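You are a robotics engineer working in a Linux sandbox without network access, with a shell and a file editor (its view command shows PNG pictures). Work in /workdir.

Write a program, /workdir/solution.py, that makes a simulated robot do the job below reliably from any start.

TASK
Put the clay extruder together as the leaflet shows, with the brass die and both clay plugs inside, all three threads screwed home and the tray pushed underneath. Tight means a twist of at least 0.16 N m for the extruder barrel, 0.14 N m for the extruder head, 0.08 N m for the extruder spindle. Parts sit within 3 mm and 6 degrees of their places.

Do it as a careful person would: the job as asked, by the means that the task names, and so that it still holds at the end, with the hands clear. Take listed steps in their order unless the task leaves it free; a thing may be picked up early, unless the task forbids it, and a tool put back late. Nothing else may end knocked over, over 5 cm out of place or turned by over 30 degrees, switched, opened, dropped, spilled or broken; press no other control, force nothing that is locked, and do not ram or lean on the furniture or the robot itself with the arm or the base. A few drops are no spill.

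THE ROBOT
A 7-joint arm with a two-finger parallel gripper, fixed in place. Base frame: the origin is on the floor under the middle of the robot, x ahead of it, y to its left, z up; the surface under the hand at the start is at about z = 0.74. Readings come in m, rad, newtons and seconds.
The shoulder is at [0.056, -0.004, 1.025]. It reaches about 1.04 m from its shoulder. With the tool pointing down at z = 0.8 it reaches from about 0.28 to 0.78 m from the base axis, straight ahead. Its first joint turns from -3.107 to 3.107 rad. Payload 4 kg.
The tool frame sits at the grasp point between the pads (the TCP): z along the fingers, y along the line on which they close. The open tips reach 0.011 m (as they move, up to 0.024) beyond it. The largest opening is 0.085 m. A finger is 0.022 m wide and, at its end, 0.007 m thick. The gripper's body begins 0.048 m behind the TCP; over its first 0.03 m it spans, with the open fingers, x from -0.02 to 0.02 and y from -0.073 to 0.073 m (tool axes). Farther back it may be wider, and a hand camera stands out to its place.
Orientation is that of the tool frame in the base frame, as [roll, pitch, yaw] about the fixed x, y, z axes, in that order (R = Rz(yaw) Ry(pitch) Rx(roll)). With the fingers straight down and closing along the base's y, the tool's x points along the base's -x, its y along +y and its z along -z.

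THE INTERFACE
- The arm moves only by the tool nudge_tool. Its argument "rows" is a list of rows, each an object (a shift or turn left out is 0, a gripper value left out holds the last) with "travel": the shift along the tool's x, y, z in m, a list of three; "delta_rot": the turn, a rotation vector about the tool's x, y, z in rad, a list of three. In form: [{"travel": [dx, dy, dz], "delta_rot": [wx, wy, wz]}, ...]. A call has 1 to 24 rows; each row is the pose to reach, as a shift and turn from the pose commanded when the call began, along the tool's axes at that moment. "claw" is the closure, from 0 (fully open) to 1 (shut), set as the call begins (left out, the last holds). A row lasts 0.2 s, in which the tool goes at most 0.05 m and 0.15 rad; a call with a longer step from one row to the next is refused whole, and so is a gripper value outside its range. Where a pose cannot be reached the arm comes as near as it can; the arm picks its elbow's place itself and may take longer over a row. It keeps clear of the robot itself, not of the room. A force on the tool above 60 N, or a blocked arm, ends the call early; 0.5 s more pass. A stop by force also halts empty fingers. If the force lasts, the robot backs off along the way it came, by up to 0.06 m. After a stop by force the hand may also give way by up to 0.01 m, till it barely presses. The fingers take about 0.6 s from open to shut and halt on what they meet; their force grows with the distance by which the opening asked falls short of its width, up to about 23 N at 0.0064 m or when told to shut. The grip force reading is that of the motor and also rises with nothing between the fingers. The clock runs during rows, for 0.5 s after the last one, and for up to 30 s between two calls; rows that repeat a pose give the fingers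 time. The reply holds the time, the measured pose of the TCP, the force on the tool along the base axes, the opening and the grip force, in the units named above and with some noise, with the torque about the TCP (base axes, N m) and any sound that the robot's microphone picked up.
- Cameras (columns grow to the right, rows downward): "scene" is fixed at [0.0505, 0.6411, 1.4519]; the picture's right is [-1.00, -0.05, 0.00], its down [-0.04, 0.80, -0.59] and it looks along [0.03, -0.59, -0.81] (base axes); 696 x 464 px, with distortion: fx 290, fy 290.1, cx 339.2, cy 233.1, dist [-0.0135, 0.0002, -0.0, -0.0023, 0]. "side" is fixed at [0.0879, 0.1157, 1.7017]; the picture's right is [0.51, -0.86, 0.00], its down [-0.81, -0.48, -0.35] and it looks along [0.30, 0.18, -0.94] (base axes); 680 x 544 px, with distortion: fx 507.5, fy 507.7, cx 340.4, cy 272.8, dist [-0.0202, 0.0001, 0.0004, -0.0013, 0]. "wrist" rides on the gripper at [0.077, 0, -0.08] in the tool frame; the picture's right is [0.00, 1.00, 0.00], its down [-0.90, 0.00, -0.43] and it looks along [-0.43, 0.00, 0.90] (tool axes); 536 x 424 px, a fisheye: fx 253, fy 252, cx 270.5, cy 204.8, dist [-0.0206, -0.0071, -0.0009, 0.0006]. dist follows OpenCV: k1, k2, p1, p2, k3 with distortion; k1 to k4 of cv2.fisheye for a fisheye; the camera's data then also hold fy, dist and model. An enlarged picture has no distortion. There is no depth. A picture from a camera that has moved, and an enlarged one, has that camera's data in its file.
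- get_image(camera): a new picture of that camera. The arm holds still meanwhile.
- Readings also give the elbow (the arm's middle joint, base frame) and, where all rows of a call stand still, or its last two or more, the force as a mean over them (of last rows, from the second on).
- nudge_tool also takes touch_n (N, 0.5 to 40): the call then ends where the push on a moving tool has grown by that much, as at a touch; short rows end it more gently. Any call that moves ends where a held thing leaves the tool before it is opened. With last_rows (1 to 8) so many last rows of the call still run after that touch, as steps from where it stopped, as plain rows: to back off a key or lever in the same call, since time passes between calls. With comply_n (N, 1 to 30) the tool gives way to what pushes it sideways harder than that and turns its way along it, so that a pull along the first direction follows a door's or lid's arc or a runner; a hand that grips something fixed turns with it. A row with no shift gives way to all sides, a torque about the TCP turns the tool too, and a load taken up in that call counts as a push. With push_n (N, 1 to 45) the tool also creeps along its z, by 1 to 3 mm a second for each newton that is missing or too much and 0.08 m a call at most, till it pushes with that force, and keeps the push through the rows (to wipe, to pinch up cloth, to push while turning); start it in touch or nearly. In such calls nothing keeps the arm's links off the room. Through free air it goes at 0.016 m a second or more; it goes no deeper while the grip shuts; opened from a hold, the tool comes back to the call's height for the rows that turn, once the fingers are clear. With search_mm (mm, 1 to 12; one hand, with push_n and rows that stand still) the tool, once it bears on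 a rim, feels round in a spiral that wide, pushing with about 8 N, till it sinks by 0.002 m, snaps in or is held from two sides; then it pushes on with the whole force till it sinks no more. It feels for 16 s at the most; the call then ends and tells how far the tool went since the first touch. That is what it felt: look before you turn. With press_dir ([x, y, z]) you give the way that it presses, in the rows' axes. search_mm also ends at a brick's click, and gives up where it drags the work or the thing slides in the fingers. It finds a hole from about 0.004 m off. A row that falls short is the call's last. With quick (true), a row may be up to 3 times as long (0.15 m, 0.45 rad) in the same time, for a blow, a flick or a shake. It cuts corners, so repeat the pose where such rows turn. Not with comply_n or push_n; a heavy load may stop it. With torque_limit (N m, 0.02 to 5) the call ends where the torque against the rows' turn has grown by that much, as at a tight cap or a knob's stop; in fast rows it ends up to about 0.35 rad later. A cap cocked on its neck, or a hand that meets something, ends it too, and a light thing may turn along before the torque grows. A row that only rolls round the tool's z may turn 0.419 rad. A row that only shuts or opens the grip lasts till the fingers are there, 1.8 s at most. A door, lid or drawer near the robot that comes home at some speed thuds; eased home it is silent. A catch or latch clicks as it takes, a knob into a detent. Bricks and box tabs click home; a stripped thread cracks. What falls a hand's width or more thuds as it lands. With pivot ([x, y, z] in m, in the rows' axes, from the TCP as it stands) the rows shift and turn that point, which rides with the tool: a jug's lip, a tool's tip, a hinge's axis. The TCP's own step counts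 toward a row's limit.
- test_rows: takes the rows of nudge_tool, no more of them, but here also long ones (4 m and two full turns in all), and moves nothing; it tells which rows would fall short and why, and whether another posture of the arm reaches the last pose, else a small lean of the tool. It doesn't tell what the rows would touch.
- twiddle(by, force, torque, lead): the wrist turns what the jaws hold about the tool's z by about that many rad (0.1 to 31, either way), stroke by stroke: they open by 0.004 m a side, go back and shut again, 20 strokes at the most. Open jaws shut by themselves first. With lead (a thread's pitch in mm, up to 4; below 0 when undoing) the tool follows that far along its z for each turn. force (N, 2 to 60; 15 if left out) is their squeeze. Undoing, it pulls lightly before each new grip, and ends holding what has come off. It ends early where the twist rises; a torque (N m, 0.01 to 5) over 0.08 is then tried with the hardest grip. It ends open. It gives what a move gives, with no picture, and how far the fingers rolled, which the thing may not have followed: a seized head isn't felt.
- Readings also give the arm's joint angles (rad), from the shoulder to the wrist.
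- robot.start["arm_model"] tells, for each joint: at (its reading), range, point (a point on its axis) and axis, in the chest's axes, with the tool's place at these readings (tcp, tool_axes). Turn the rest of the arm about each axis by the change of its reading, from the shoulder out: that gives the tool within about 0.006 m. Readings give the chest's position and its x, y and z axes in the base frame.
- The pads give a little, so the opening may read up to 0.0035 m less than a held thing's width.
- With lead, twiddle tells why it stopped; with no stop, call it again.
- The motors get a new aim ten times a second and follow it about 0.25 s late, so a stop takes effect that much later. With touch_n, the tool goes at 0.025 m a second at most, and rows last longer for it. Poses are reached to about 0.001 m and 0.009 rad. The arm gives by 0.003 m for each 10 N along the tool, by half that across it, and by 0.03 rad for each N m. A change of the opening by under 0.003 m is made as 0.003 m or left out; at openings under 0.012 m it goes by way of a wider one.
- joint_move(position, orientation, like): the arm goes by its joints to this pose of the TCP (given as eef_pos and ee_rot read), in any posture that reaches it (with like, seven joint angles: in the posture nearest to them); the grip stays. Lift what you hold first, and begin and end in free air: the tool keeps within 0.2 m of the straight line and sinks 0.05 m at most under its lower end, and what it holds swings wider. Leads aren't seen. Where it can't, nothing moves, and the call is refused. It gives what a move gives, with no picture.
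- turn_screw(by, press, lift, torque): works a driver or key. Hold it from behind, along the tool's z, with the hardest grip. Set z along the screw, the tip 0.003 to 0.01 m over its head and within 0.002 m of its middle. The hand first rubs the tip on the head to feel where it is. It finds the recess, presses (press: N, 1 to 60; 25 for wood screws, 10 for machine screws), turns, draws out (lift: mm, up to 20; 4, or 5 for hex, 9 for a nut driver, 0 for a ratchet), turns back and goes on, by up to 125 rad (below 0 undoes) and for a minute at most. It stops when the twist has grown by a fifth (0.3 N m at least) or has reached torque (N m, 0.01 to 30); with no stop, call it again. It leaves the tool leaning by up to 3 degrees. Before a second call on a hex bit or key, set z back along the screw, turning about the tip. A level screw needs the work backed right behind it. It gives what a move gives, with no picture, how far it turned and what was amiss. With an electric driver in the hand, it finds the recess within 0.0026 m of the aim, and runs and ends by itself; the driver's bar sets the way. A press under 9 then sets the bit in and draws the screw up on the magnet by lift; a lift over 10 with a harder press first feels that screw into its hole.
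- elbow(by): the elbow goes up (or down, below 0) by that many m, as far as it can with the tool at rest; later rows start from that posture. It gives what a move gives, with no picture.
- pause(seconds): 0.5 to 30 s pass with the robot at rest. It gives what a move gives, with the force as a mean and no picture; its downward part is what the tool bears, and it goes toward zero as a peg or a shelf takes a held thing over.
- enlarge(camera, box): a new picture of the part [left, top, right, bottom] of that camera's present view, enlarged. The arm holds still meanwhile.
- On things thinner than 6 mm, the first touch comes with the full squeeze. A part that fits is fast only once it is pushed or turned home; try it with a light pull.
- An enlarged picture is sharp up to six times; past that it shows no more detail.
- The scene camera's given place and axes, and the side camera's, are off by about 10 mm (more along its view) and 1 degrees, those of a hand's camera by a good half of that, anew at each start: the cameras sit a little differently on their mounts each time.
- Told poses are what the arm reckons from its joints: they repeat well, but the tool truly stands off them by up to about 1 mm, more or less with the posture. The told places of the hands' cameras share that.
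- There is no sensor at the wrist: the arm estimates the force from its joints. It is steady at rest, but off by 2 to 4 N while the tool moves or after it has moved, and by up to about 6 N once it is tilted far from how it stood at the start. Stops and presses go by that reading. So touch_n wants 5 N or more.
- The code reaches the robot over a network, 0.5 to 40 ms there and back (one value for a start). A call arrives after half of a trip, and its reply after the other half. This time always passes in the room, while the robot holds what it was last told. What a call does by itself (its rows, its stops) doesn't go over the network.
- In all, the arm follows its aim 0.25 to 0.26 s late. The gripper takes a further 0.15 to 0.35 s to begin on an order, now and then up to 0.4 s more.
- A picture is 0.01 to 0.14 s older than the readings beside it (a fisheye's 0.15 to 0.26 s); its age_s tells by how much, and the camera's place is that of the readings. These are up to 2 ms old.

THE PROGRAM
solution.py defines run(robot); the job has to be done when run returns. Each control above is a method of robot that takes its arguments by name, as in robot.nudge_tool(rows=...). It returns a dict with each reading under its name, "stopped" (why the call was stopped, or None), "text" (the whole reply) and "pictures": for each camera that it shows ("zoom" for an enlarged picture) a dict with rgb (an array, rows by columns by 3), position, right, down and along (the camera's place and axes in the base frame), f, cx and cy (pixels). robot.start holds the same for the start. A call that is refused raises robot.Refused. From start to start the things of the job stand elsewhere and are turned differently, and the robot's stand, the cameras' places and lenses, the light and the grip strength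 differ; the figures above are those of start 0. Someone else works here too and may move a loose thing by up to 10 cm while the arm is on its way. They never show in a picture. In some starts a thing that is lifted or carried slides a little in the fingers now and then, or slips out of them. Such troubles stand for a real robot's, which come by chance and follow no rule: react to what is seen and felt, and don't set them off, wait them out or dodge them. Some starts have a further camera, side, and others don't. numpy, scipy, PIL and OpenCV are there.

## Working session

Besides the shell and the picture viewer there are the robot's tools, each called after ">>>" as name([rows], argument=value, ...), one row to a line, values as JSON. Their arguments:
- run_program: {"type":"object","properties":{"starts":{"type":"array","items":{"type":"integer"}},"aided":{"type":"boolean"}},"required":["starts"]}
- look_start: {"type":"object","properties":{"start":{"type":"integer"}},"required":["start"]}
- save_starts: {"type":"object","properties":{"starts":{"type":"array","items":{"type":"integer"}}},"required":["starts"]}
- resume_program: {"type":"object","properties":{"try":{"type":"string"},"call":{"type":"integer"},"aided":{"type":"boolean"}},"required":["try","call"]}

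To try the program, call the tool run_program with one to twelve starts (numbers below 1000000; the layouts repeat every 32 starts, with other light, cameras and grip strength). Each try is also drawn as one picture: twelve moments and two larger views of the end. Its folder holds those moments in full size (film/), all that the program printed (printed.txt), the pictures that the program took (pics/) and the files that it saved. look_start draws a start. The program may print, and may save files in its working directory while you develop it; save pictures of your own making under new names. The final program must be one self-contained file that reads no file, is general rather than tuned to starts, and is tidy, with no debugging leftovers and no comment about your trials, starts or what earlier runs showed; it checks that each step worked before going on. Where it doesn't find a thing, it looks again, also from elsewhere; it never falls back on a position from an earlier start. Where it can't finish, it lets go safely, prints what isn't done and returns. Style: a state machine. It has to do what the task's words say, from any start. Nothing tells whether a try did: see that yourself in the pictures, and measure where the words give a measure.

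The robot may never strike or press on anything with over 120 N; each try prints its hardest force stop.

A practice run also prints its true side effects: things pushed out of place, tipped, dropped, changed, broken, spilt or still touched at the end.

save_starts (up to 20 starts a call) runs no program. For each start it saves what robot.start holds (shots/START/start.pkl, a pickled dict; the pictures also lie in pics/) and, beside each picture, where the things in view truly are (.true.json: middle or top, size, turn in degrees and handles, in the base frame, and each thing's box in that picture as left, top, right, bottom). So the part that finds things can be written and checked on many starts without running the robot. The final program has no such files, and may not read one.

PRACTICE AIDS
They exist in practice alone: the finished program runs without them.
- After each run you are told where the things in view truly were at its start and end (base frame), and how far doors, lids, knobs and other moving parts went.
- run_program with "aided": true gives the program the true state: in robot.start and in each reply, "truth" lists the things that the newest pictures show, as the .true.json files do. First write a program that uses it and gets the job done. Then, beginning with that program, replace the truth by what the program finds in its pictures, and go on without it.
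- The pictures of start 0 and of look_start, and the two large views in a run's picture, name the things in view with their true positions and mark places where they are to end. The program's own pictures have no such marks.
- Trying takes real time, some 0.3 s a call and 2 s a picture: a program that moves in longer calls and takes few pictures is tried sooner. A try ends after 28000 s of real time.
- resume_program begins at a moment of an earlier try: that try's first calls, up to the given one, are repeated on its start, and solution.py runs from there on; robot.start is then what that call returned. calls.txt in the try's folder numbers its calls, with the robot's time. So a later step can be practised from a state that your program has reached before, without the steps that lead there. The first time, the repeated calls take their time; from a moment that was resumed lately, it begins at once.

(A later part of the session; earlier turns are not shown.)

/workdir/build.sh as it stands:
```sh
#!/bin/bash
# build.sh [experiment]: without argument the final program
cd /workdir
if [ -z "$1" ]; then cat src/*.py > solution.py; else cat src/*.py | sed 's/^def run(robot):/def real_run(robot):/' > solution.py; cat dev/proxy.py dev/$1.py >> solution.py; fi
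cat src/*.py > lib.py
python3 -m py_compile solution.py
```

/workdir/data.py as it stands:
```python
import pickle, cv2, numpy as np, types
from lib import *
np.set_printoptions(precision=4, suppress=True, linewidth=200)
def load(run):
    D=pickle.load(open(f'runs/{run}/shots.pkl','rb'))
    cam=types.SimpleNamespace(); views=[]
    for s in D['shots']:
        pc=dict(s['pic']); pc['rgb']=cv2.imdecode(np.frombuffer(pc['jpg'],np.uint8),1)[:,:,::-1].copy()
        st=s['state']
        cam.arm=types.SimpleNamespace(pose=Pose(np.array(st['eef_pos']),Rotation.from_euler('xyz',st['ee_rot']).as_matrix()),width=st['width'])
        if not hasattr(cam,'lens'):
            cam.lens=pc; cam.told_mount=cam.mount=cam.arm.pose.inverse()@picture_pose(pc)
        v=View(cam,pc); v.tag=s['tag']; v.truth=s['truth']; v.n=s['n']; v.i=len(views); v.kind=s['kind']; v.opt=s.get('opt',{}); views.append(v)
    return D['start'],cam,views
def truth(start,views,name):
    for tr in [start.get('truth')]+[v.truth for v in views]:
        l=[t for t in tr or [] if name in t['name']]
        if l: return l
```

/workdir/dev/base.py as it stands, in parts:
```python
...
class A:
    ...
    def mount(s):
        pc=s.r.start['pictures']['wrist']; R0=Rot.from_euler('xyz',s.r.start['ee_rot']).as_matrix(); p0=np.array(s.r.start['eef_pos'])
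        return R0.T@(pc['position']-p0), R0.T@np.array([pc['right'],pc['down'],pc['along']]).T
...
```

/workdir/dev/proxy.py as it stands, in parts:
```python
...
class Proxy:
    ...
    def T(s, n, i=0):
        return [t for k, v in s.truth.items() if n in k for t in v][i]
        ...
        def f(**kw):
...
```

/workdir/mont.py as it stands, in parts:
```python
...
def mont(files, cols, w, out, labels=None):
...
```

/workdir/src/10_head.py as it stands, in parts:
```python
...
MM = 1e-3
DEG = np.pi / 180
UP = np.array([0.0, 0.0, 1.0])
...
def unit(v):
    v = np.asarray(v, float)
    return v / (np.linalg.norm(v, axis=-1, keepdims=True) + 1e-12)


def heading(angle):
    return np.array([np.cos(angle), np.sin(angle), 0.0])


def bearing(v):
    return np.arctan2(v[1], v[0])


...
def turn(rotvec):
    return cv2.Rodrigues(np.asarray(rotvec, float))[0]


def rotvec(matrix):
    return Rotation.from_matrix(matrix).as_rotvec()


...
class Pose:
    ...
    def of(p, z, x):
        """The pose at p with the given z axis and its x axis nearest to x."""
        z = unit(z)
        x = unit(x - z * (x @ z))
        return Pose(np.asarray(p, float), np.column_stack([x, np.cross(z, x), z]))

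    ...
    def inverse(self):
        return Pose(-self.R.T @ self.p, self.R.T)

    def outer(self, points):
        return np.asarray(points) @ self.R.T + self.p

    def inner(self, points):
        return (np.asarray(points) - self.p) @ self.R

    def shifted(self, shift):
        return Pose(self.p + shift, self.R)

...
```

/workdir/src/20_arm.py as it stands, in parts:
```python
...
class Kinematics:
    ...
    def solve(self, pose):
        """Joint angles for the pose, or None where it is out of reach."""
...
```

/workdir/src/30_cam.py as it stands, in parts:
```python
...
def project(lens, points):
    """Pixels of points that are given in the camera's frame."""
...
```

View /workdir/v/a.png

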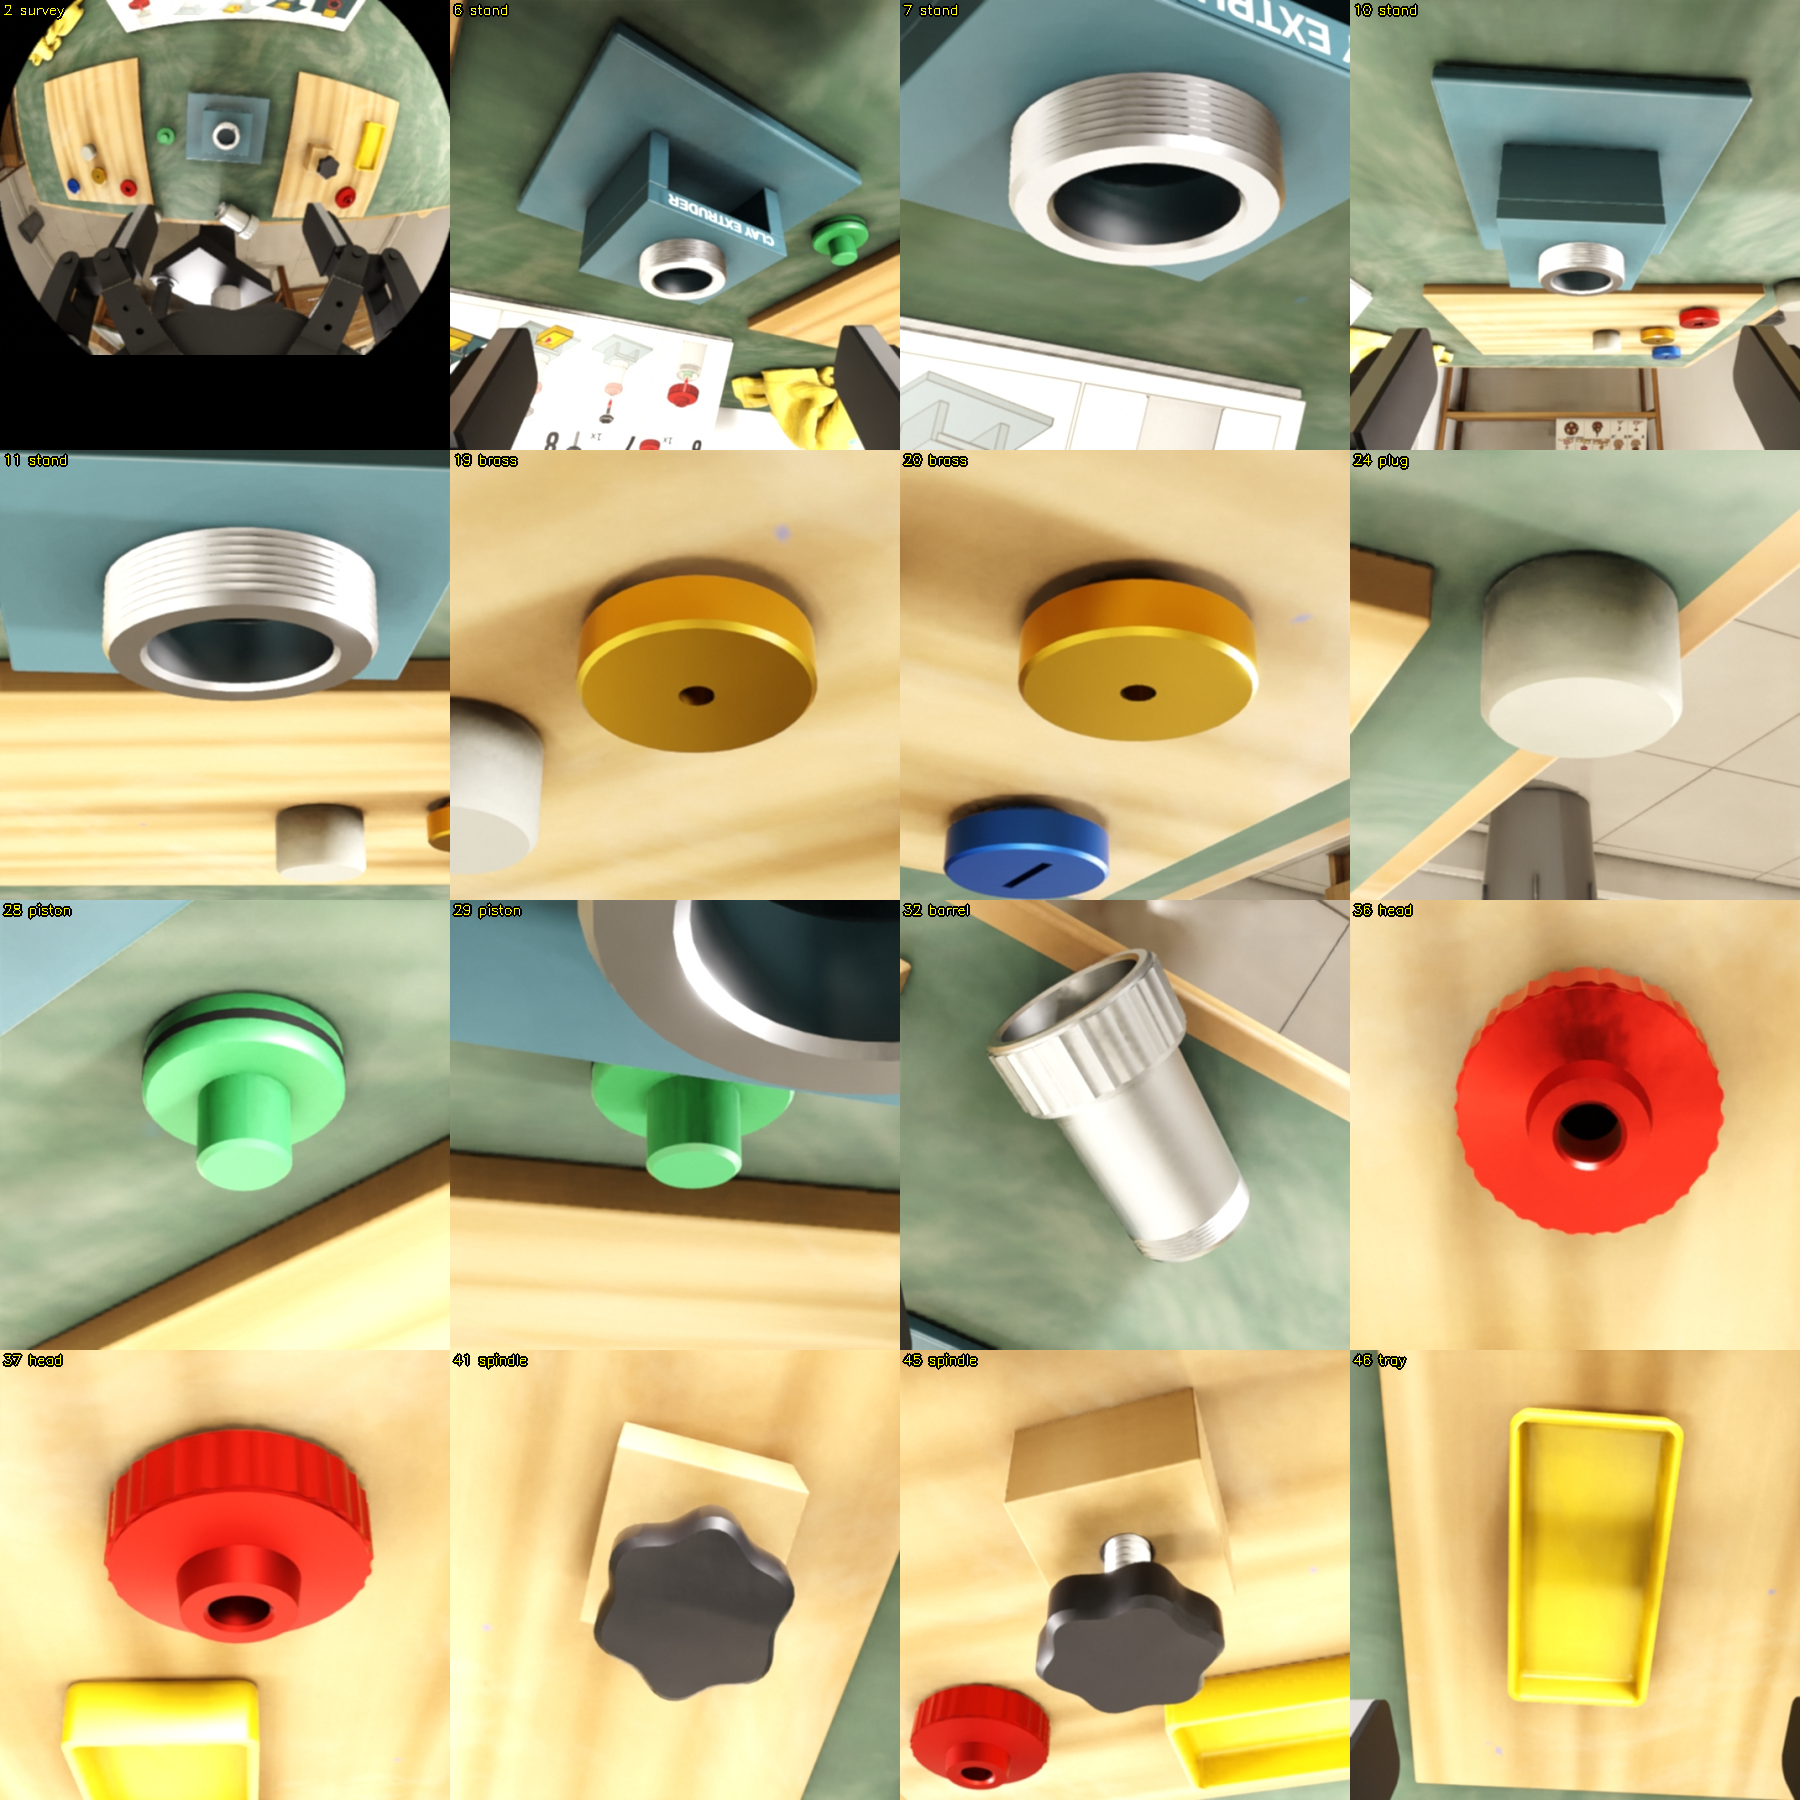

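```bash
cd /workdir; cat > src/25_shapes.py <<'EOF'


# ---------------------------------------------------------------- shapes (sizes in mm)

class Region:
    """The inside of a polygon, less a thin skin."""
    CELL = 0.1 * MM

    def __init__(self, polygon):
        self.corner = polygon.min(0) - 1 * MM
        cells = np.round((polygon - self.corner) / self.CELL).astype(np.int32)
        mask = cv2.fillPoly(np.zeros(cells.max(0)[::-1] + 10, np.uint8), [cells], 1)
        self.mask = cv2.erode(mask, np.ones((5, 5), np.uint8)) > 0

    def holds(self, u, v):
        column = np.clip((u - self.corner[0]) / self.CELL + 0.5, 0, self.mask.shape[1] - 1)
        row = np.clip((v - self.corner[1]) / self.CELL + 0.5, 0, self.mask.shape[0] - 1)
        return self.mask[row.astype(int), column.astype(int)]


def strokes(corners, spacing=1.5 * MM):
    """Points and directions along a line through the corners."""
    corners = np.asarray(corners, float)
    legs = np.diff(corners, axis=0)
    marks = np.r_[0, np.cumsum(np.linalg.norm(legs, axis=1))]
    count = max(2, round(marks[-1] / spacing))
    at = (np.arange(count) + 0.5) / count * marks[-1]
    leg = np.searchsorted(marks, at) - 1
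    return np.hstack([corners[leg] + unit(legs)[leg] * (at - marks[leg])[:, None], unit(legs)[leg]])


class Lathe:
    """A solid of revolution from its (radius, height) profile."""

    def __init__(self, profile):
        self.profile = np.array(profile, float) * MM
        self.region = Region(np.vstack([self.profile, self.profile[::-1] * [-1, 1]])
                             if self.profile[0, 0] == 0 else self.profile)
        rings = []
        for radius, z in profile:
            count = int(np.clip(8 * np.ceil(radius / 2), 0, 96))
            c, s = (f(np.arange(count) * 2 * np.pi / max(count, 1)) for f in (np.cos, np.sin))
            rings.append(np.column_stack([radius * MM * c, radius * MM * s, 0 * c + z * MM,
                                          -s, c, 0 * c]))
        self.edges = np.vstack(rings)

    def holds(self, points):
        return self.region.holds(np.hypot(points[..., 0], points[..., 1]), points[..., 2])

    def outline(self, eye):
        lines = [self.edges]
        for (r0, z0), (r1, z1) in zip(self.profile, self.profile[1:]):
            if z1 - z0 > 3.5 * MM and np.hypot(*eye[:2]) > 1.2 * r0 and abs(r1 - r0) < 1 * MM:
                for side in (-1, 1):
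                    out = heading(bearing(eye) + side * np.arccos(r0 / np.hypot(*eye[:2])))
                    lines.append(strokes([r0 * out + z0 * UP, r1 * out + z1 * UP], 1 * MM))
        return np.vstack(lines)


class Prism:
    """An upright solid on a polygon; with a hollow, only its wall."""

    def __init__(self, polygon, low, high, hollow=None):
        polygon = np.array(polygon, float) * MM
        self.low, self.high = low * MM, high * MM
        self.region = Region(polygon)
        self.hollow = None if hollow is None else Region(np.array(hollow) * MM)
        loops = [(polygon, self.low), (polygon, self.high)]
        if hollow is not None:
            loops.append((np.array(hollow) * MM, self.high))
        lines = [strokes([[*corner, z] for corner in [*loop, loop[0]]], 2 * MM) for loop, z in loops]
        if len(polygon) == 4:
            lines += [strokes([[*c, self.low], [*c, self.high]], 2 * MM) for c in polygon]
        self.edges = np.vstack(lines)

    def holds(self, points):
        x, y, z = np.moveaxis(points, -1, 0)
        inside = (z > self.low + 0.2 * MM) & (z < self.high - 0.2 * MM) & self.region.holds(x, y)
        return inside if self.hollow is None else inside & ~self.hollow.holds(x, y)

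    def outline(self, eye):
        return self.edges


def rectangle(x0, x1, y0, y1):
    return [(x0, y0), (x1, y0), (x1, y1), (x0, y1)]


def rounded(half_x, half_y, radius):
    return [(sx * (half_x - radius) + radius * np.cos(a), sy * (half_y - radius) + radius * np.sin(a))
            for k, (sx, sy) in enumerate([(1, 1), (-1, 1), (-1, -1), (1, -1)])
            for a in (k + np.linspace(0, 1, 5)) * np.pi / 2]


def lobed(radius, depth):
    return [(radius + depth * np.cos(6 * a)) * heading(a)[:2] for a in np.arange(96) * np.pi / 48]


class Shape:
    """A thing made of solids; its foot is at z = 0."""
    STRIDE = np.r_[0.5:3:0.5, 3:12:1.0, 12:130:2.5] * MM

    def __init__(self, *solids):
        self.solids = solids
        self.points = np.vstack([solid.edges[:, :3] for solid in solids])
        self.middle = (self.points.min(0) + self.points.max(0)) / 2
        self.size = 2 * np.linalg.norm(self.points - self.middle, axis=1).max()
        self.height = self.points[:, 2].max()

    def outline(self, eye):
        return np.vstack([solid.outline(eye) for solid in self.solids])

    def hides(self, points, eye):
        stride = self.STRIDE[self.STRIDE < self.size]
        rays = points[:, None] + unit(eye - points)[:, None] * stride[:, None]
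        return np.any([solid.holds(rays).any(1) for solid in self.solids], 0)
EOF
cat >> src/30_cam.py <<'EOF'
        self.smooth = cv2.GaussianBlur(self.rgb.astype(np.float32), (0, 0), 0.8)

    @property
    def eye(self):
        """The camera's pose, corrected by what is known of its mount."""
        return self.told @ self.camera.told_mount.inverse() @ self.camera.mount

    def pixels(self, points):
        return project(self.lens, self.eye.inner(points))

    def shows(self, points, margin=3):
        """Which points are in the picture and not behind the hand."""
        u, v = self.pixels(points).T
        height, width = self.rgb.shape[:2]
        seen = (u > margin) & (u < width - margin) & (v > margin) & (v < height - margin)
        seen &= self.eye.inner(points)[:, 2] > 0.01
        start = self.tool.inner(points)
        ray = self.camera.mount.p - start + 1e-9
        for low, high in hand_outline(self.opening):
            a, b = (low - start) / ray, (high - start) / ray
            enter, leave = np.minimum(a, b).max(1), np.maximum(a, b).min(1)
            seen &= ~((enter < leave) & (leave > 0) & (enter < 1))
        return seen

    def edges(self, shape, pose, beside=()):
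        """The shape's visible edge points (its own frame), their pixels and normals."""
        eye = self.eye.p
        lines = shape.outline(pose.inner(eye))
        lines = lines[self.shows(pose.outer(lines[:, :3]))]
        for other, place in [(shape, pose), *beside]:
            lines = lines[~other.hides(place.inner(pose.outer(lines[:, :3])), place.inner(eye))]
        pixels = self.pixels(pose.outer(lines[:, :3]))
        along = unit(self.pixels(pose.outer(lines[:, :3] + 0.1 * MM * lines[:, 3:])) - pixels)
        return lines[:, :3], pixels, along[:, ::-1] * [1, -1]

    def sample(self, pixels, image=None):
        maps = np.asarray(pixels, np.float32)
        return cv2.remap(self.smooth if image is None else image, maps[..., 0], maps[..., 1],
                         cv2.INTER_LINEAR, borderMode=cv2.BORDER_REPLICATE)

    def nearest_edges(self, pixels, normals, reach):
        """For each pixel: how far along its normal the likeliest edge lies, and its weight."""
        steps = np.arange(-np.ceil(reach) - 2, np.ceil(reach) + 2.1, 0.5)
        line = pixels[:, None] + normals[:, None] * steps[:, None]
        along = 2 * normals[:, None, ::-1] * [1, -1]
        left, middle, right = (self.sample(line + k * along) for k in (-1, 0, 1))
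        mean = (left + middle + right) / 3
        slope = np.linalg.norm(mean[:, 2:] - mean[:, :-2], axis=2)
        askew = np.linalg.norm(right - left, axis=2)[:, 2:-2] / 4
        before, here, after = slope[:, :-2], slope[:, 1:-1], slope[:, 2:]
        offset = steps[2:-2] + 0.25 * (before - after) / np.minimum(before - 2 * here + after, -1e-6)
        weight = here ** 2 / (here ** 2 + 3.5 ** 2) * np.clip(1.3 - 2 * askew / (here + 1e-6), 0, 1)
        weight *= (here >= before) & (here > after)
        merit = weight * here ** 0.25 * np.exp(-np.minimum((offset / reach) ** 2, 50))
        pick = np.arange(len(pixels)), merit.argmax(1)
        return np.clip(offset[pick], -3 * reach, 3 * reach), weight[pick]


def fingertip(opening):
    """How far the fingertips reach beyond the TCP."""
    return np.sqrt((57.1 * MM) ** 2 - (opening / 2 - 4.9 * MM) ** 2) - 32.5 * MM


def hand_outline(opening):
    """Boxes (low and high corner, tool frame) round what the camera sees of the hand."""
    y, tip = opening / 2, fingertip(opening)
    halves = [([-0.0125, y - 0.001, tip - 0.04], [0.0125, y + 0.011, tip + 0.001]),
              ([-0.015, y + 0.004, tip - 0.055], [0.015, y + 0.022, tip - 0.018]),
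              ([-0.021, 0.0, -0.09], [0.021, 0.075, tip - 0.042])]
    return [(np.array(low) * [1, side, 1], np.array(high) * [1, side, 1])
            for low, high in halves for side in (1, -1)]
EOF
./build.sh e3; cat > measure.py <<'EOF'
from data import *; from mont import mont
from scipy.optimize import least_squares
def nudge(P,d): return Pose(P.p+d[:3],turn(d[3:6])@P.R)
def draw(v,shape,pose,scale=2,beside=(),crop=True):
    pts,px,nm=v.edges(shape,pose,beside); im=cv2.resize(v.rgb[:,:,::-1],None,fx=scale,fy=scale,interpolation=cv2.INTER_CUBIC)
    if len(px):
        off,w=v.nearest_edges(px,nm,2)
        for p,o,ww in zip(px,off,w):
            cv2.circle(im,tuple(np.round((p+.5)*scale-.5).astype(int)),2 if scale>1 else 1,(255,0,0) if abs(o)<1.5 and ww>.4 else (255,0,255),-1)
        if crop:
            c=((px.min(0)+px.max(0))/2*scale).astype(int); h=int((px.max(0)-px.min(0)).max()*scale/2)+20
            im=cv2.copyMakeBorder(im,h,h,h,h,0)[c[1]:c[1]+2*h,c[0]:c[0]+2*h].copy()
    return im
def measure(make,par,pose,views,cam,free,mount=False,reaches=(12,8,5,3,2,2,1.5,1.5),fixpose=(),slop=True):
    """par: dict of dims; free: names"""
    par=dict(par); npose=6
    for v in views:
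        if not hasattr(v,'dx'): v.dx=np.zeros(2)
    for reach in reaches:
        shape=make(par); data=[]
        dsh=[make({**par,k:par[k]+1e-3}) for k in free]
        A=[];b=[];W=[];nv=len(views)
        for iv,v in enumerate(views):
            eye=pose.inner(v.eye.p); L=shape.outline(eye)
            keep=v.shows(pose.outer(L[:,:3]))&~shape.hides(L[:,:3],eye)
            pts=L[keep,:3]; px=v.pixels(pose.outer(pts)); al=unit(v.pixels(pose.outer(pts+1e-4*L[keep,3:]))-px); nm=al[:,::-1]*[1,-1]
            off,w=v.nearest_edges(px+v.dx,nm,reach); w=w*np.clip(1-(off/(1.5*reach))**2,0,1)**2
            J=[]
            for k in range(6):
                d=np.zeros(6); d[k]=1e-5; J.append(((v.pixels(nudge(pose,d).outer(pts))-px)*nm).sum(1)/1e-5*1e-3*(1 if k<3 else 17.45))
            m0=cam.mount
            for k in range(6):
                d=np.zeros(6); d[k]=1e-5; cam.mount=nudge(m0,d); J.append(((v.pixels(pose.outer(pts))-px)*nm).sum(1)/1e-5*1e-3*(1 if k<3 else 17.45)); cam.mount=m0
            for s2 in dsh:
                L2=s2.outline(eye)
                J.append(((v.pixels(pose.outer(L2[keep,:3]))-px)*nm).sum(1)/1e-3 if len(L2)==len(L) else 0*off)
            S=np.zeros((len(off),2*nv)); S[:,2*iv:2*iv+2]=nm
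            A.append(np.hstack([np.array(J).T,S])); b.append(off); W.append(w)
        A=np.vstack(A);b=np.concatenate(b);W=np.concatenate(W)
        pr=np.r_[[1e-3]*6,[1e-2 if mount else 1e9]*6,[0.3]*len(free),[30 if slop else 1e9]*(2*nv)]
        for k in fixpose: pr[k]=1e9
        x0=np.r_[np.zeros(12+len(free)),np.concatenate([v.dx for v in views])]
        x=np.linalg.solve(A.T@(A*W[:,None])+np.diag(pr),A.T@(W*b)-pr*x0*(1 if slop else 0))
        sc=np.r_[[1e-3]*3,[DEG]*3]
        pose=nudge(pose,x[:6]*sc); cam.mount=nudge(cam.mount,x[6:12]*sc)
        for k,d in zip(free,x[12:]): par[k]+=d
        for iv,v in enumerate(views): v.dx=v.dx+x[12+len(free)+2*iv:][:2]
    print('rms',np.sqrt((W*b*b).sum()/W.sum()).round(2),'support',W.mean().round(2),'pose',pose.p,np.degrees(bearing(pose.x)).round(1),'z',pose.z)
    print({k:round(float(par[k]),2) for k in par}); print('dx',np.round([v.dx for v in views],1).ravel())
    return par,pose,make(par)
class Moved:
    pass
EOF
cat > m1.py <<'EOF'
from measure import *
st,cam,V=load('006_start0')
def stand(p):
    return Shape(Prism(rectangle(-p['px'],p['px'],p['py0'],p['py1']),0,p['pz']),
      Prism(rectangle(-p['tx'],p['tx'],p['ty0'],p['ty1']),p['rz'],p['tz']),
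      Prism(rectangle(-p['tx'],-p['ix'],p['ty0'],p['ty1']),p['pz'],p['rz']),Prism(rectangle(p['ix'],p['tx'],p['ty0'],p['ty1']),p['pz'],p['rz']),
      Lathe([(p['nr'],p['tz']),(p['nr'],p['nz']-p['c1']),(p['nr']-p['c1'],p['nz']),(p['br']+p['c2'],p['nz']),(p['br'],p['nz']-p['c2']),(p['br'],p['tz'])]))
par=dict(px=75,py0=-85,py1=45,pz=8,tx=38,ty0=-36,ty1=45,rz=42,tz=52,ix=31,nr=21.5,nz=64,c1=1,br=14.5,c2=1)
t=truth(st,V,'stand')[0]; P=Pose.of(np.array(t['centre'])*[1,1,0]+UP*.74,UP,heading(t['yaw']*DEG)); P=P.shifted(P.y*0.02)
vs=[v for v in V if v.tag=='stand']
mont([draw(v,stand(par),P,1,crop=False) for v in vs[0:12:2]],3,536,'v/a.png')
EOF
python3 m1.py
```

```text
(no output)
```

View /workdir/v/a.png

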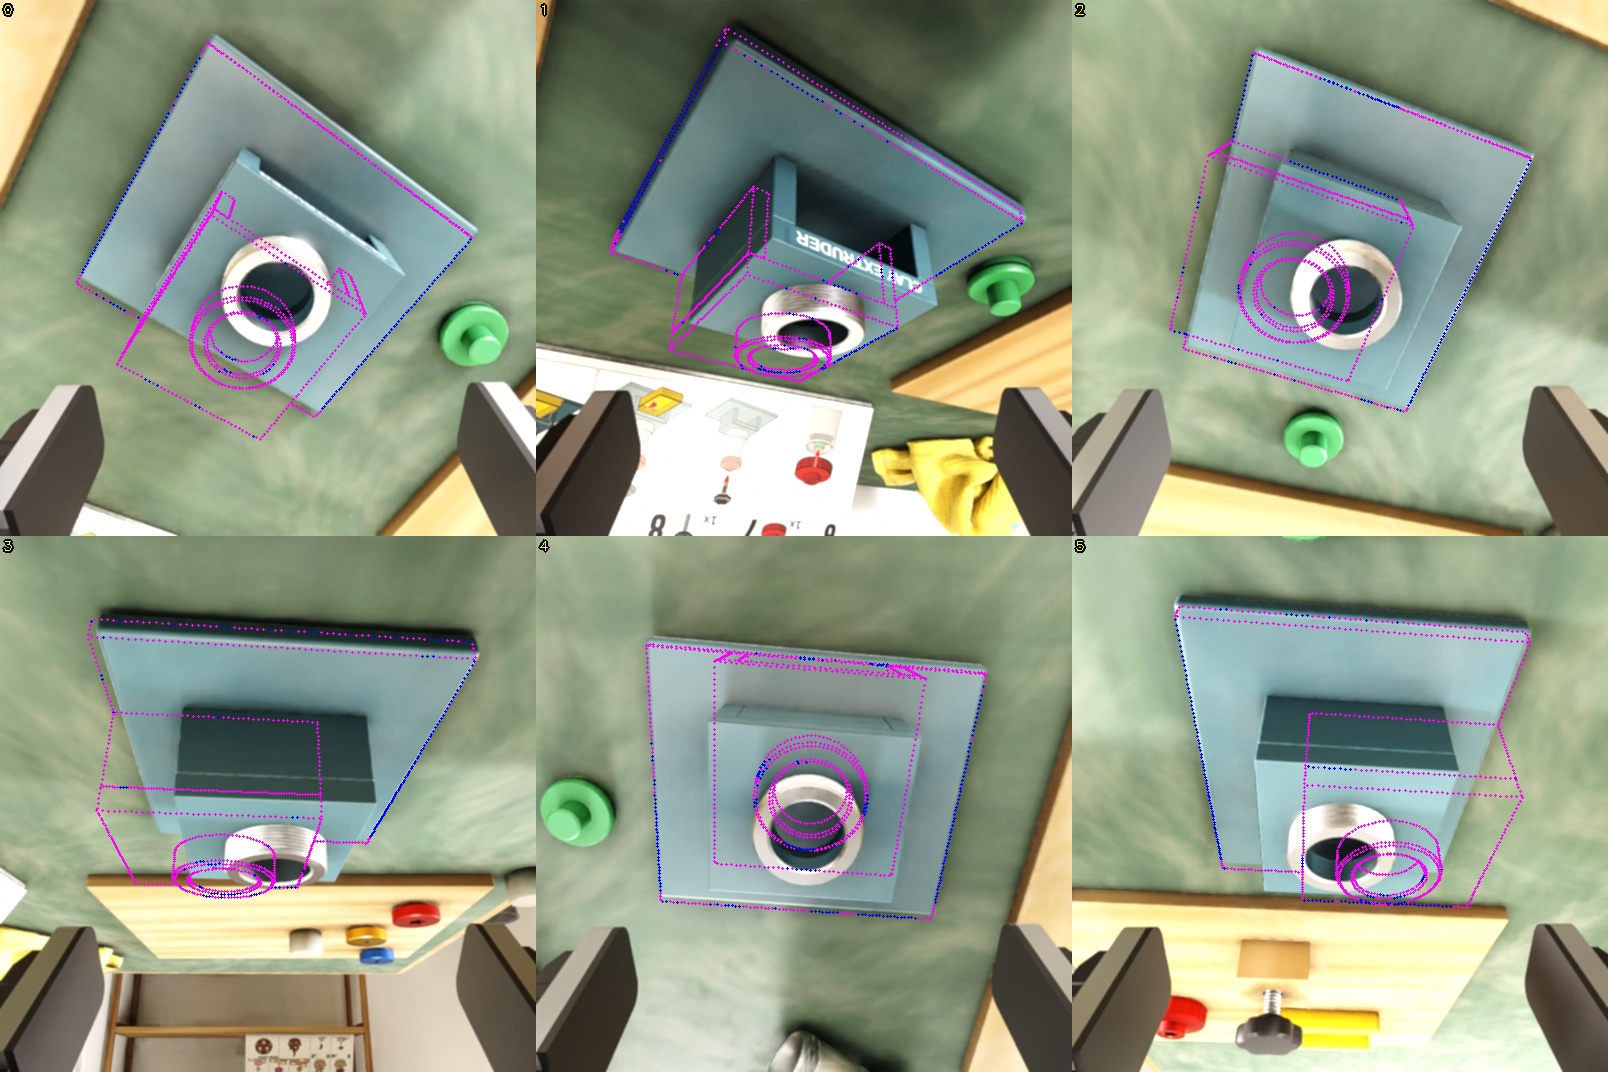

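```bash
cd /workdir; cat > m1.py <<'EOF'
from measure import *
st,cam,V=load('006_start0')
def stand(p):
    return Shape(Prism(rectangle(-p['px'],p['px'],p['py0'],p['py1']),0,p['pz']),
      Prism(rectangle(-p['tx'],p['tx'],p['ty0'],p['ty1']),p['rz'],p['tz']),
      Prism(rectangle(-p['tx'],-p['ix'],p['ty0'],p['ty1']),p['pz'],p['rz']),Prism(rectangle(p['ix'],p['tx'],p['ty0'],p['ty1']),p['pz'],p['rz']),
      Prism(rectangle(-p['ix'],p['ix'],p['by'],p['ty1']),p['pz'],p['rz']),
      Lathe([(p['nr'],p['tz']),(p['nr'],p['nz']-p['c1']),(p['nr']-p['c1'],p['nz']),(p['br']+p['c2'],p['nz']),(p['br'],p['nz']-p['c2']),(p['br'],p['tz'])]))
par=dict(px=75,py0=-65,py1=65,pz=8,tx=40,ty0=-35,ty1=43,rz=42,tz=50,ix=32,nr=21.5,nz=64,c1=1,br=14.5,c2=1,by=35)
t=truth(st,V,'stand')[0]; P=Pose.of(np.array(t['centre'])*[1,1,0]+UP*.74,UP,heading(t['yaw']*DEG))
vs=[v for v in V if v.tag=='stand']
par,P,sh=measure(stand,par,P,vs[0::2],cam,['tx','ty0','ty1','tz'],mount=True,fixpose=(2,),reaches=(12,8,5,3))
par,P,sh=measure(stand,par,P,vs,cam,[k for k in par if k not in('px','nz','by')],mount=True,fixpose=(2,),reaches=(6,5,4,3,3,2,2,1.5,1.5))
d=cam.told_mount.inverse()@cam.mount; print(cam.mount.p-cam.told_mount.p,np.degrees(rotvec(d.R)))
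pickle.dump(cam.mount,open('v/mount6.pkl','wb'))
mont([draw(v,sh,P,2) for v in [vs[2],vs[6],vs[8],vs[1],vs[3],vs[7]]],3,600,'v/a.png')
EOF
python3 m1.py
```

```text
rms 1.27 support 0.62 pose [0.4279 0.3979 0.74  ] -47.3 z [ 0.0056 -0.0013  1.    ]
{'px': 75.0, 'py0': -65.0, 'py1': 65.0, 'pz': 8.0, 'tx': 41.21, 'ty0': -34.5, 'ty1': 40.21, 'rz': 42.0, 'tz': 49.42, 'ix': 32.0, 'nr': 21.5, 'nz': 64.0, 'c1': 1.0, 'br': 14.5, 'c2': 1.0, 'by': 35.0}
dx [ 0.1 -0.3  0.9  3.1 -0.7 -0.8  0.3 -1.1  0.  -0.9 -0.4  1.4 -0.4 -2. ]
rms 0.67 support 0.54 pose [0.4279 0.3982 0.74  ] -46.9 z [-0.0017 -0.      1.    ]
{'px': 75.0, 'py0': -65.79, 'py1': 64.99, 'pz': 9.64, 'tx': 41.23, 'ty0': -34.3, 'ty1': 40.29, 'rz': 41.79, 'tz': 51.1, 'ix': 31.46, 'nr': 21.52, 'nz': 64.0, 'c1': 0.35, 'br': 15.11, 'c2': 0.62, 'by': 35.0}
dx [ 0.5  0.8  0.5  1.3  0.8  2.5 -0.3  1.6 -0.2 -0.5  0.8  0.2  0.1 -1.4 -0.2  0.1  0.8 -1.   1.1 -1.2 -0.2 -1.  -0.3 -0.1 -1.2 -1.7 -1.7 -1.5]
[-0.0039 -0.0025 -0.0036] [0.3318 0.3822 0.0138]
```

View /workdir/v/a.png

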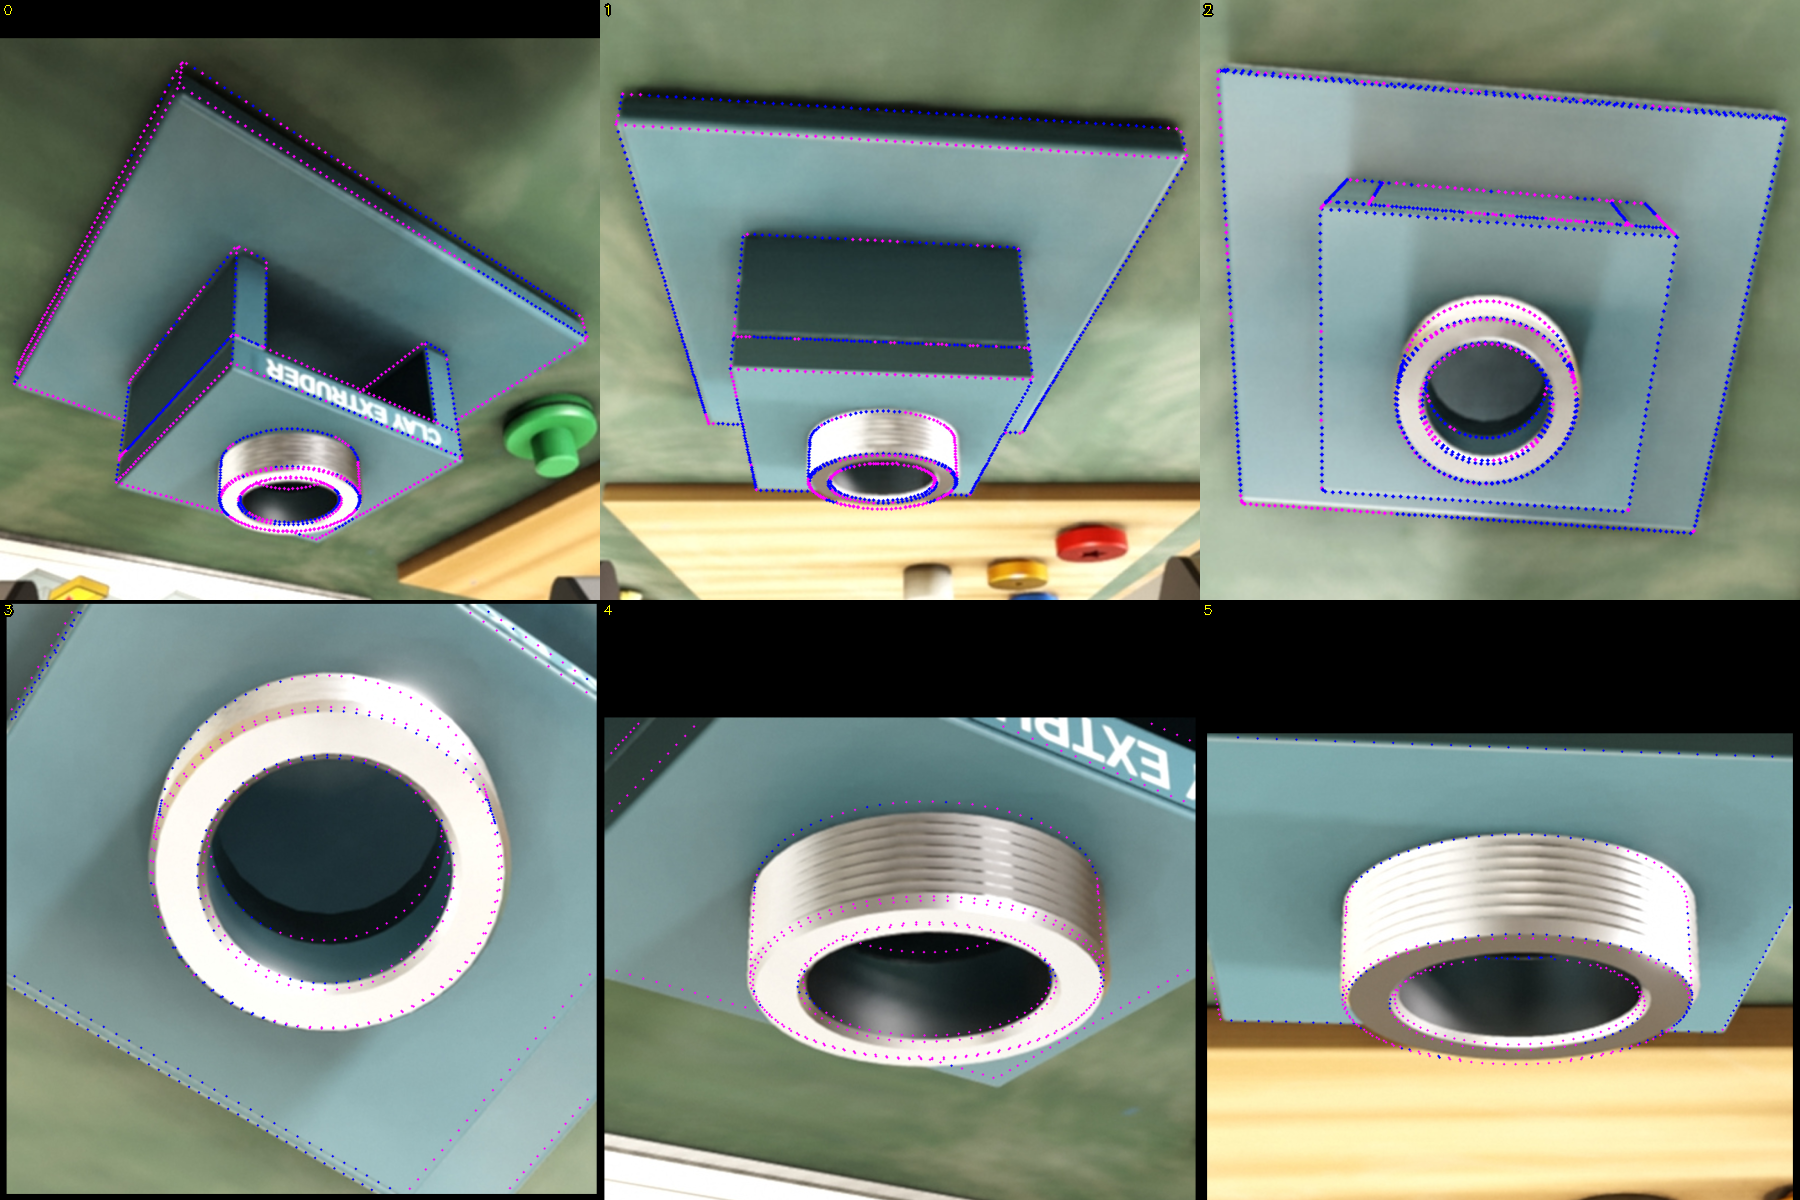

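```bash
cd /workdir; cat > m2.py <<'EOF'
from measure import *
st,cam,V=load('006_start0'); cam.mount=pickle.load(open('v/mount6.pkl','rb'))
def P0(n,i=0):
    t=truth(st,V,n)[i]; return Pose.of(np.array(t['centre'])*[1,1,0]+UP*t['foot_top_z'][0]+[-.001,0,0],UP,heading(t['yaw']*DEG))
ims=[]
def do(n,make,par,fixed,sel,P=None,vs=None,fixpose=(2,5)):
    print('==',n); vs=vs or [v for v in V if v.tag==n]; P=P or P0(n)
    par,P,sh=measure(make,par,P,vs,cam,[],fixpose=[k for k in fixpose if k!=2],reaches=(12,8,5,4))
    par,P,sh=measure(make,par,P,vs,cam,[k for k in par if k not in fixed],fixpose=[k for k in fixpose if k!=2],reaches=(7,5,4,3,3,2,2,1.5,1.5))
    for k in sel:
        v=vs[k]; v.lens=dict(v.lens,cx=v.lens['cx']+v.dx[0],cy=v.lens['cy']+v.dx[1]); ims.append(draw(v,sh,P,2))
do('brass',lambda p:Shape(Lathe([(0,0),(14,0),(14,p['z0']),(p['r'],p['z0']),(p['r'],14-p['c']),(p['r']-p['c2'],14),(p['h'],14),(p['h'],10),(0,10)])),dict(z0=4,r=20.5,c=1,c2=1,h=3),[],[0,1])
do('plug',lambda p:Shape(Lathe([(0,0),(p['r']-1,0),(p['r'],p['z0']),(p['r'],23-p['c']),(p['r']-p['c2'],23),(0,23)])),dict(z0=1.5,r=17,c=1.5,c2=1.5),[],[0,1])
vs=[v for v in V if v.tag=='piston']; del vs[2]
do('piston',lambda p:Shape(Lathe([(0,0),(p['r']-1,0),(p['r'],p['z0']),(p['r'],p['o0']),(p['r'],p['o1']),(p['r'],p['z1']-p['c']),(p['r']-p['c'],p['z1']),(p['s'],p['z1']),(p['s'],24-p['c2']),(p['s']-p['c2'],24),(0,24)])),dict(z0=1.,r=17.5,o0=4,o1=6.2,z1=10,c=1,c2=1,s=7.5),[],[0,1],vs=vs)
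do('head',lambda p:Shape(Lathe([(0,0),(p['r'],0),(p['r'],p['z1']),(p['s'],p['z1']),(p['s'],p['z2']),(p['h']+p['c'],p['z2']),(p['h'],p['z2']-p['c']),(p['h'],p['z3']),(0,p['z3'])])),dict(r=27.2,z1=17,s=12,z2=26,h=6,c=1,z3=12),['z2'],[0,1])
do('spindle',lambda p:Shape(Lathe([(0,30),(p['s'],30),(p['s'],p['z0']),(0,p['z0'])]),Prism([q[::-1] for q in lobed(p['r'],p['d'])],p['z0'],p['z1'])),dict(r=21.2,d=1.8,z0=55,z1=66,s=5.5),['z1'],[0,4],fixpose=())
do('tray',lambda p:Shape(Prism(rounded(p['x'],p['y'],p['r']),0,20,hollow=rounded(p['x']-p['w'],p['y']-p['w'],max(p['r']-p['w'],1)))),dict(x=28,y=55,r=5,w=2.5),[],[0,1],fixpose=())
t=truth(st,V,'barrel')[0]; a=unit(heading(106*DEG)-UP*0.087); P=Pose.of(np.array(t['centre'])-a*.044,a,UP)
do('barrel',lambda p:Shape(Lathe([(p['ci'],0),(p['R']-p['c'],0),(p['R'],p['c']),(p['R'],p['z1']-p['c1']),(p['R']-p['c1'],p['z1']),(p['r'],p['z1']),(p['r'],p['z2']),(p['r'],88-p['c2']),(p['r']-p['c2'],88),(p['b']+p['c3'],88),(p['b'],88-p['c3']),(p['b'],20),(p['ci'],20),(p['ci'],0)])),dict(ci=23.5,R=27.2,c=1,c1=1,z1=24,r=22,z2=76,c2=1,b=18,c3=1),[],[0,1,2,3],P=P,fixpose=())
mont(ims,4,450,'v/a.png')
EOF
python3 m2.py | grep -v dx | awk 'NR%5==1||NR%5==4||NR%5==0'
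```

```text
== brass
rms 0.76 support 0.37 pose [0.1549 0.5255 0.7517] 173.0 z [0.0059 0.0126 0.9999]
{'z0': 4.2, 'r': 20.65, 'c': 1.03, 'c2': 0.98, 'h': 3.08}
== plug
rms 0.75 support 0.33 pose [0.1719 0.3645 0.74  ] 15.0 z [-0.0121  0.0042  0.9999]
{'z0': 1.32, 'r': 17.0, 'c': 1.25, 'c2': 1.24}
== piston
rms 0.67 support 0.49 pose [0.3348 0.4689 0.7408] 149.0 z [ 0.0004 -0.0139  0.9999]
{'z0': 1.01, 'r': 17.77, 'o0': 3.76, 'o1': 5.89, 'z1': 9.47, 'c': 0.69, 'c2': 1.04, 's': 8.08}
== head
rms 0.78 support 0.37 pose [0.5325 0.0959 0.7519] -53.0 z [-0.0037  0.0058  1.    ]
{'r': 27.61, 'z1': 15.93, 's': 12.0, 'z2': 26.0, 'h': 6.0, 'c': 1.01, 'z3': 13.24}
== spindle
rms 0.75 support 0.33 pose [0.5283 0.2397 0.7515] -46.1 z [-0.0017 -0.0323  0.9995]
{'r': 21.29, 'd': 1.68, 'z0': 55.25, 'z1': 66.0, 's': 6.26}
== tray
rms 0.59 support 0.65 pose [0.6451 0.1682 0.7509] -47.2 z [-0.0004  0.0019  1.    ]
{'x': 28.35, 'y': 54.91, 'r': 5.23, 'w': 2.64}
== barrel
rms 0.75 support 0.41 pose [0.3196 0.1976 0.7693] 59.9 z [-0.2077  0.9739 -0.0912]
{'ci': 23.29, 'R': 27.49, 'c': -0.06, 'c1': 0.02, 'z1': 22.61, 'r': 22.0, 'z2': 76.5, 'c2': 1.1, 'b': 18.0, 'c3': 2.32}
```

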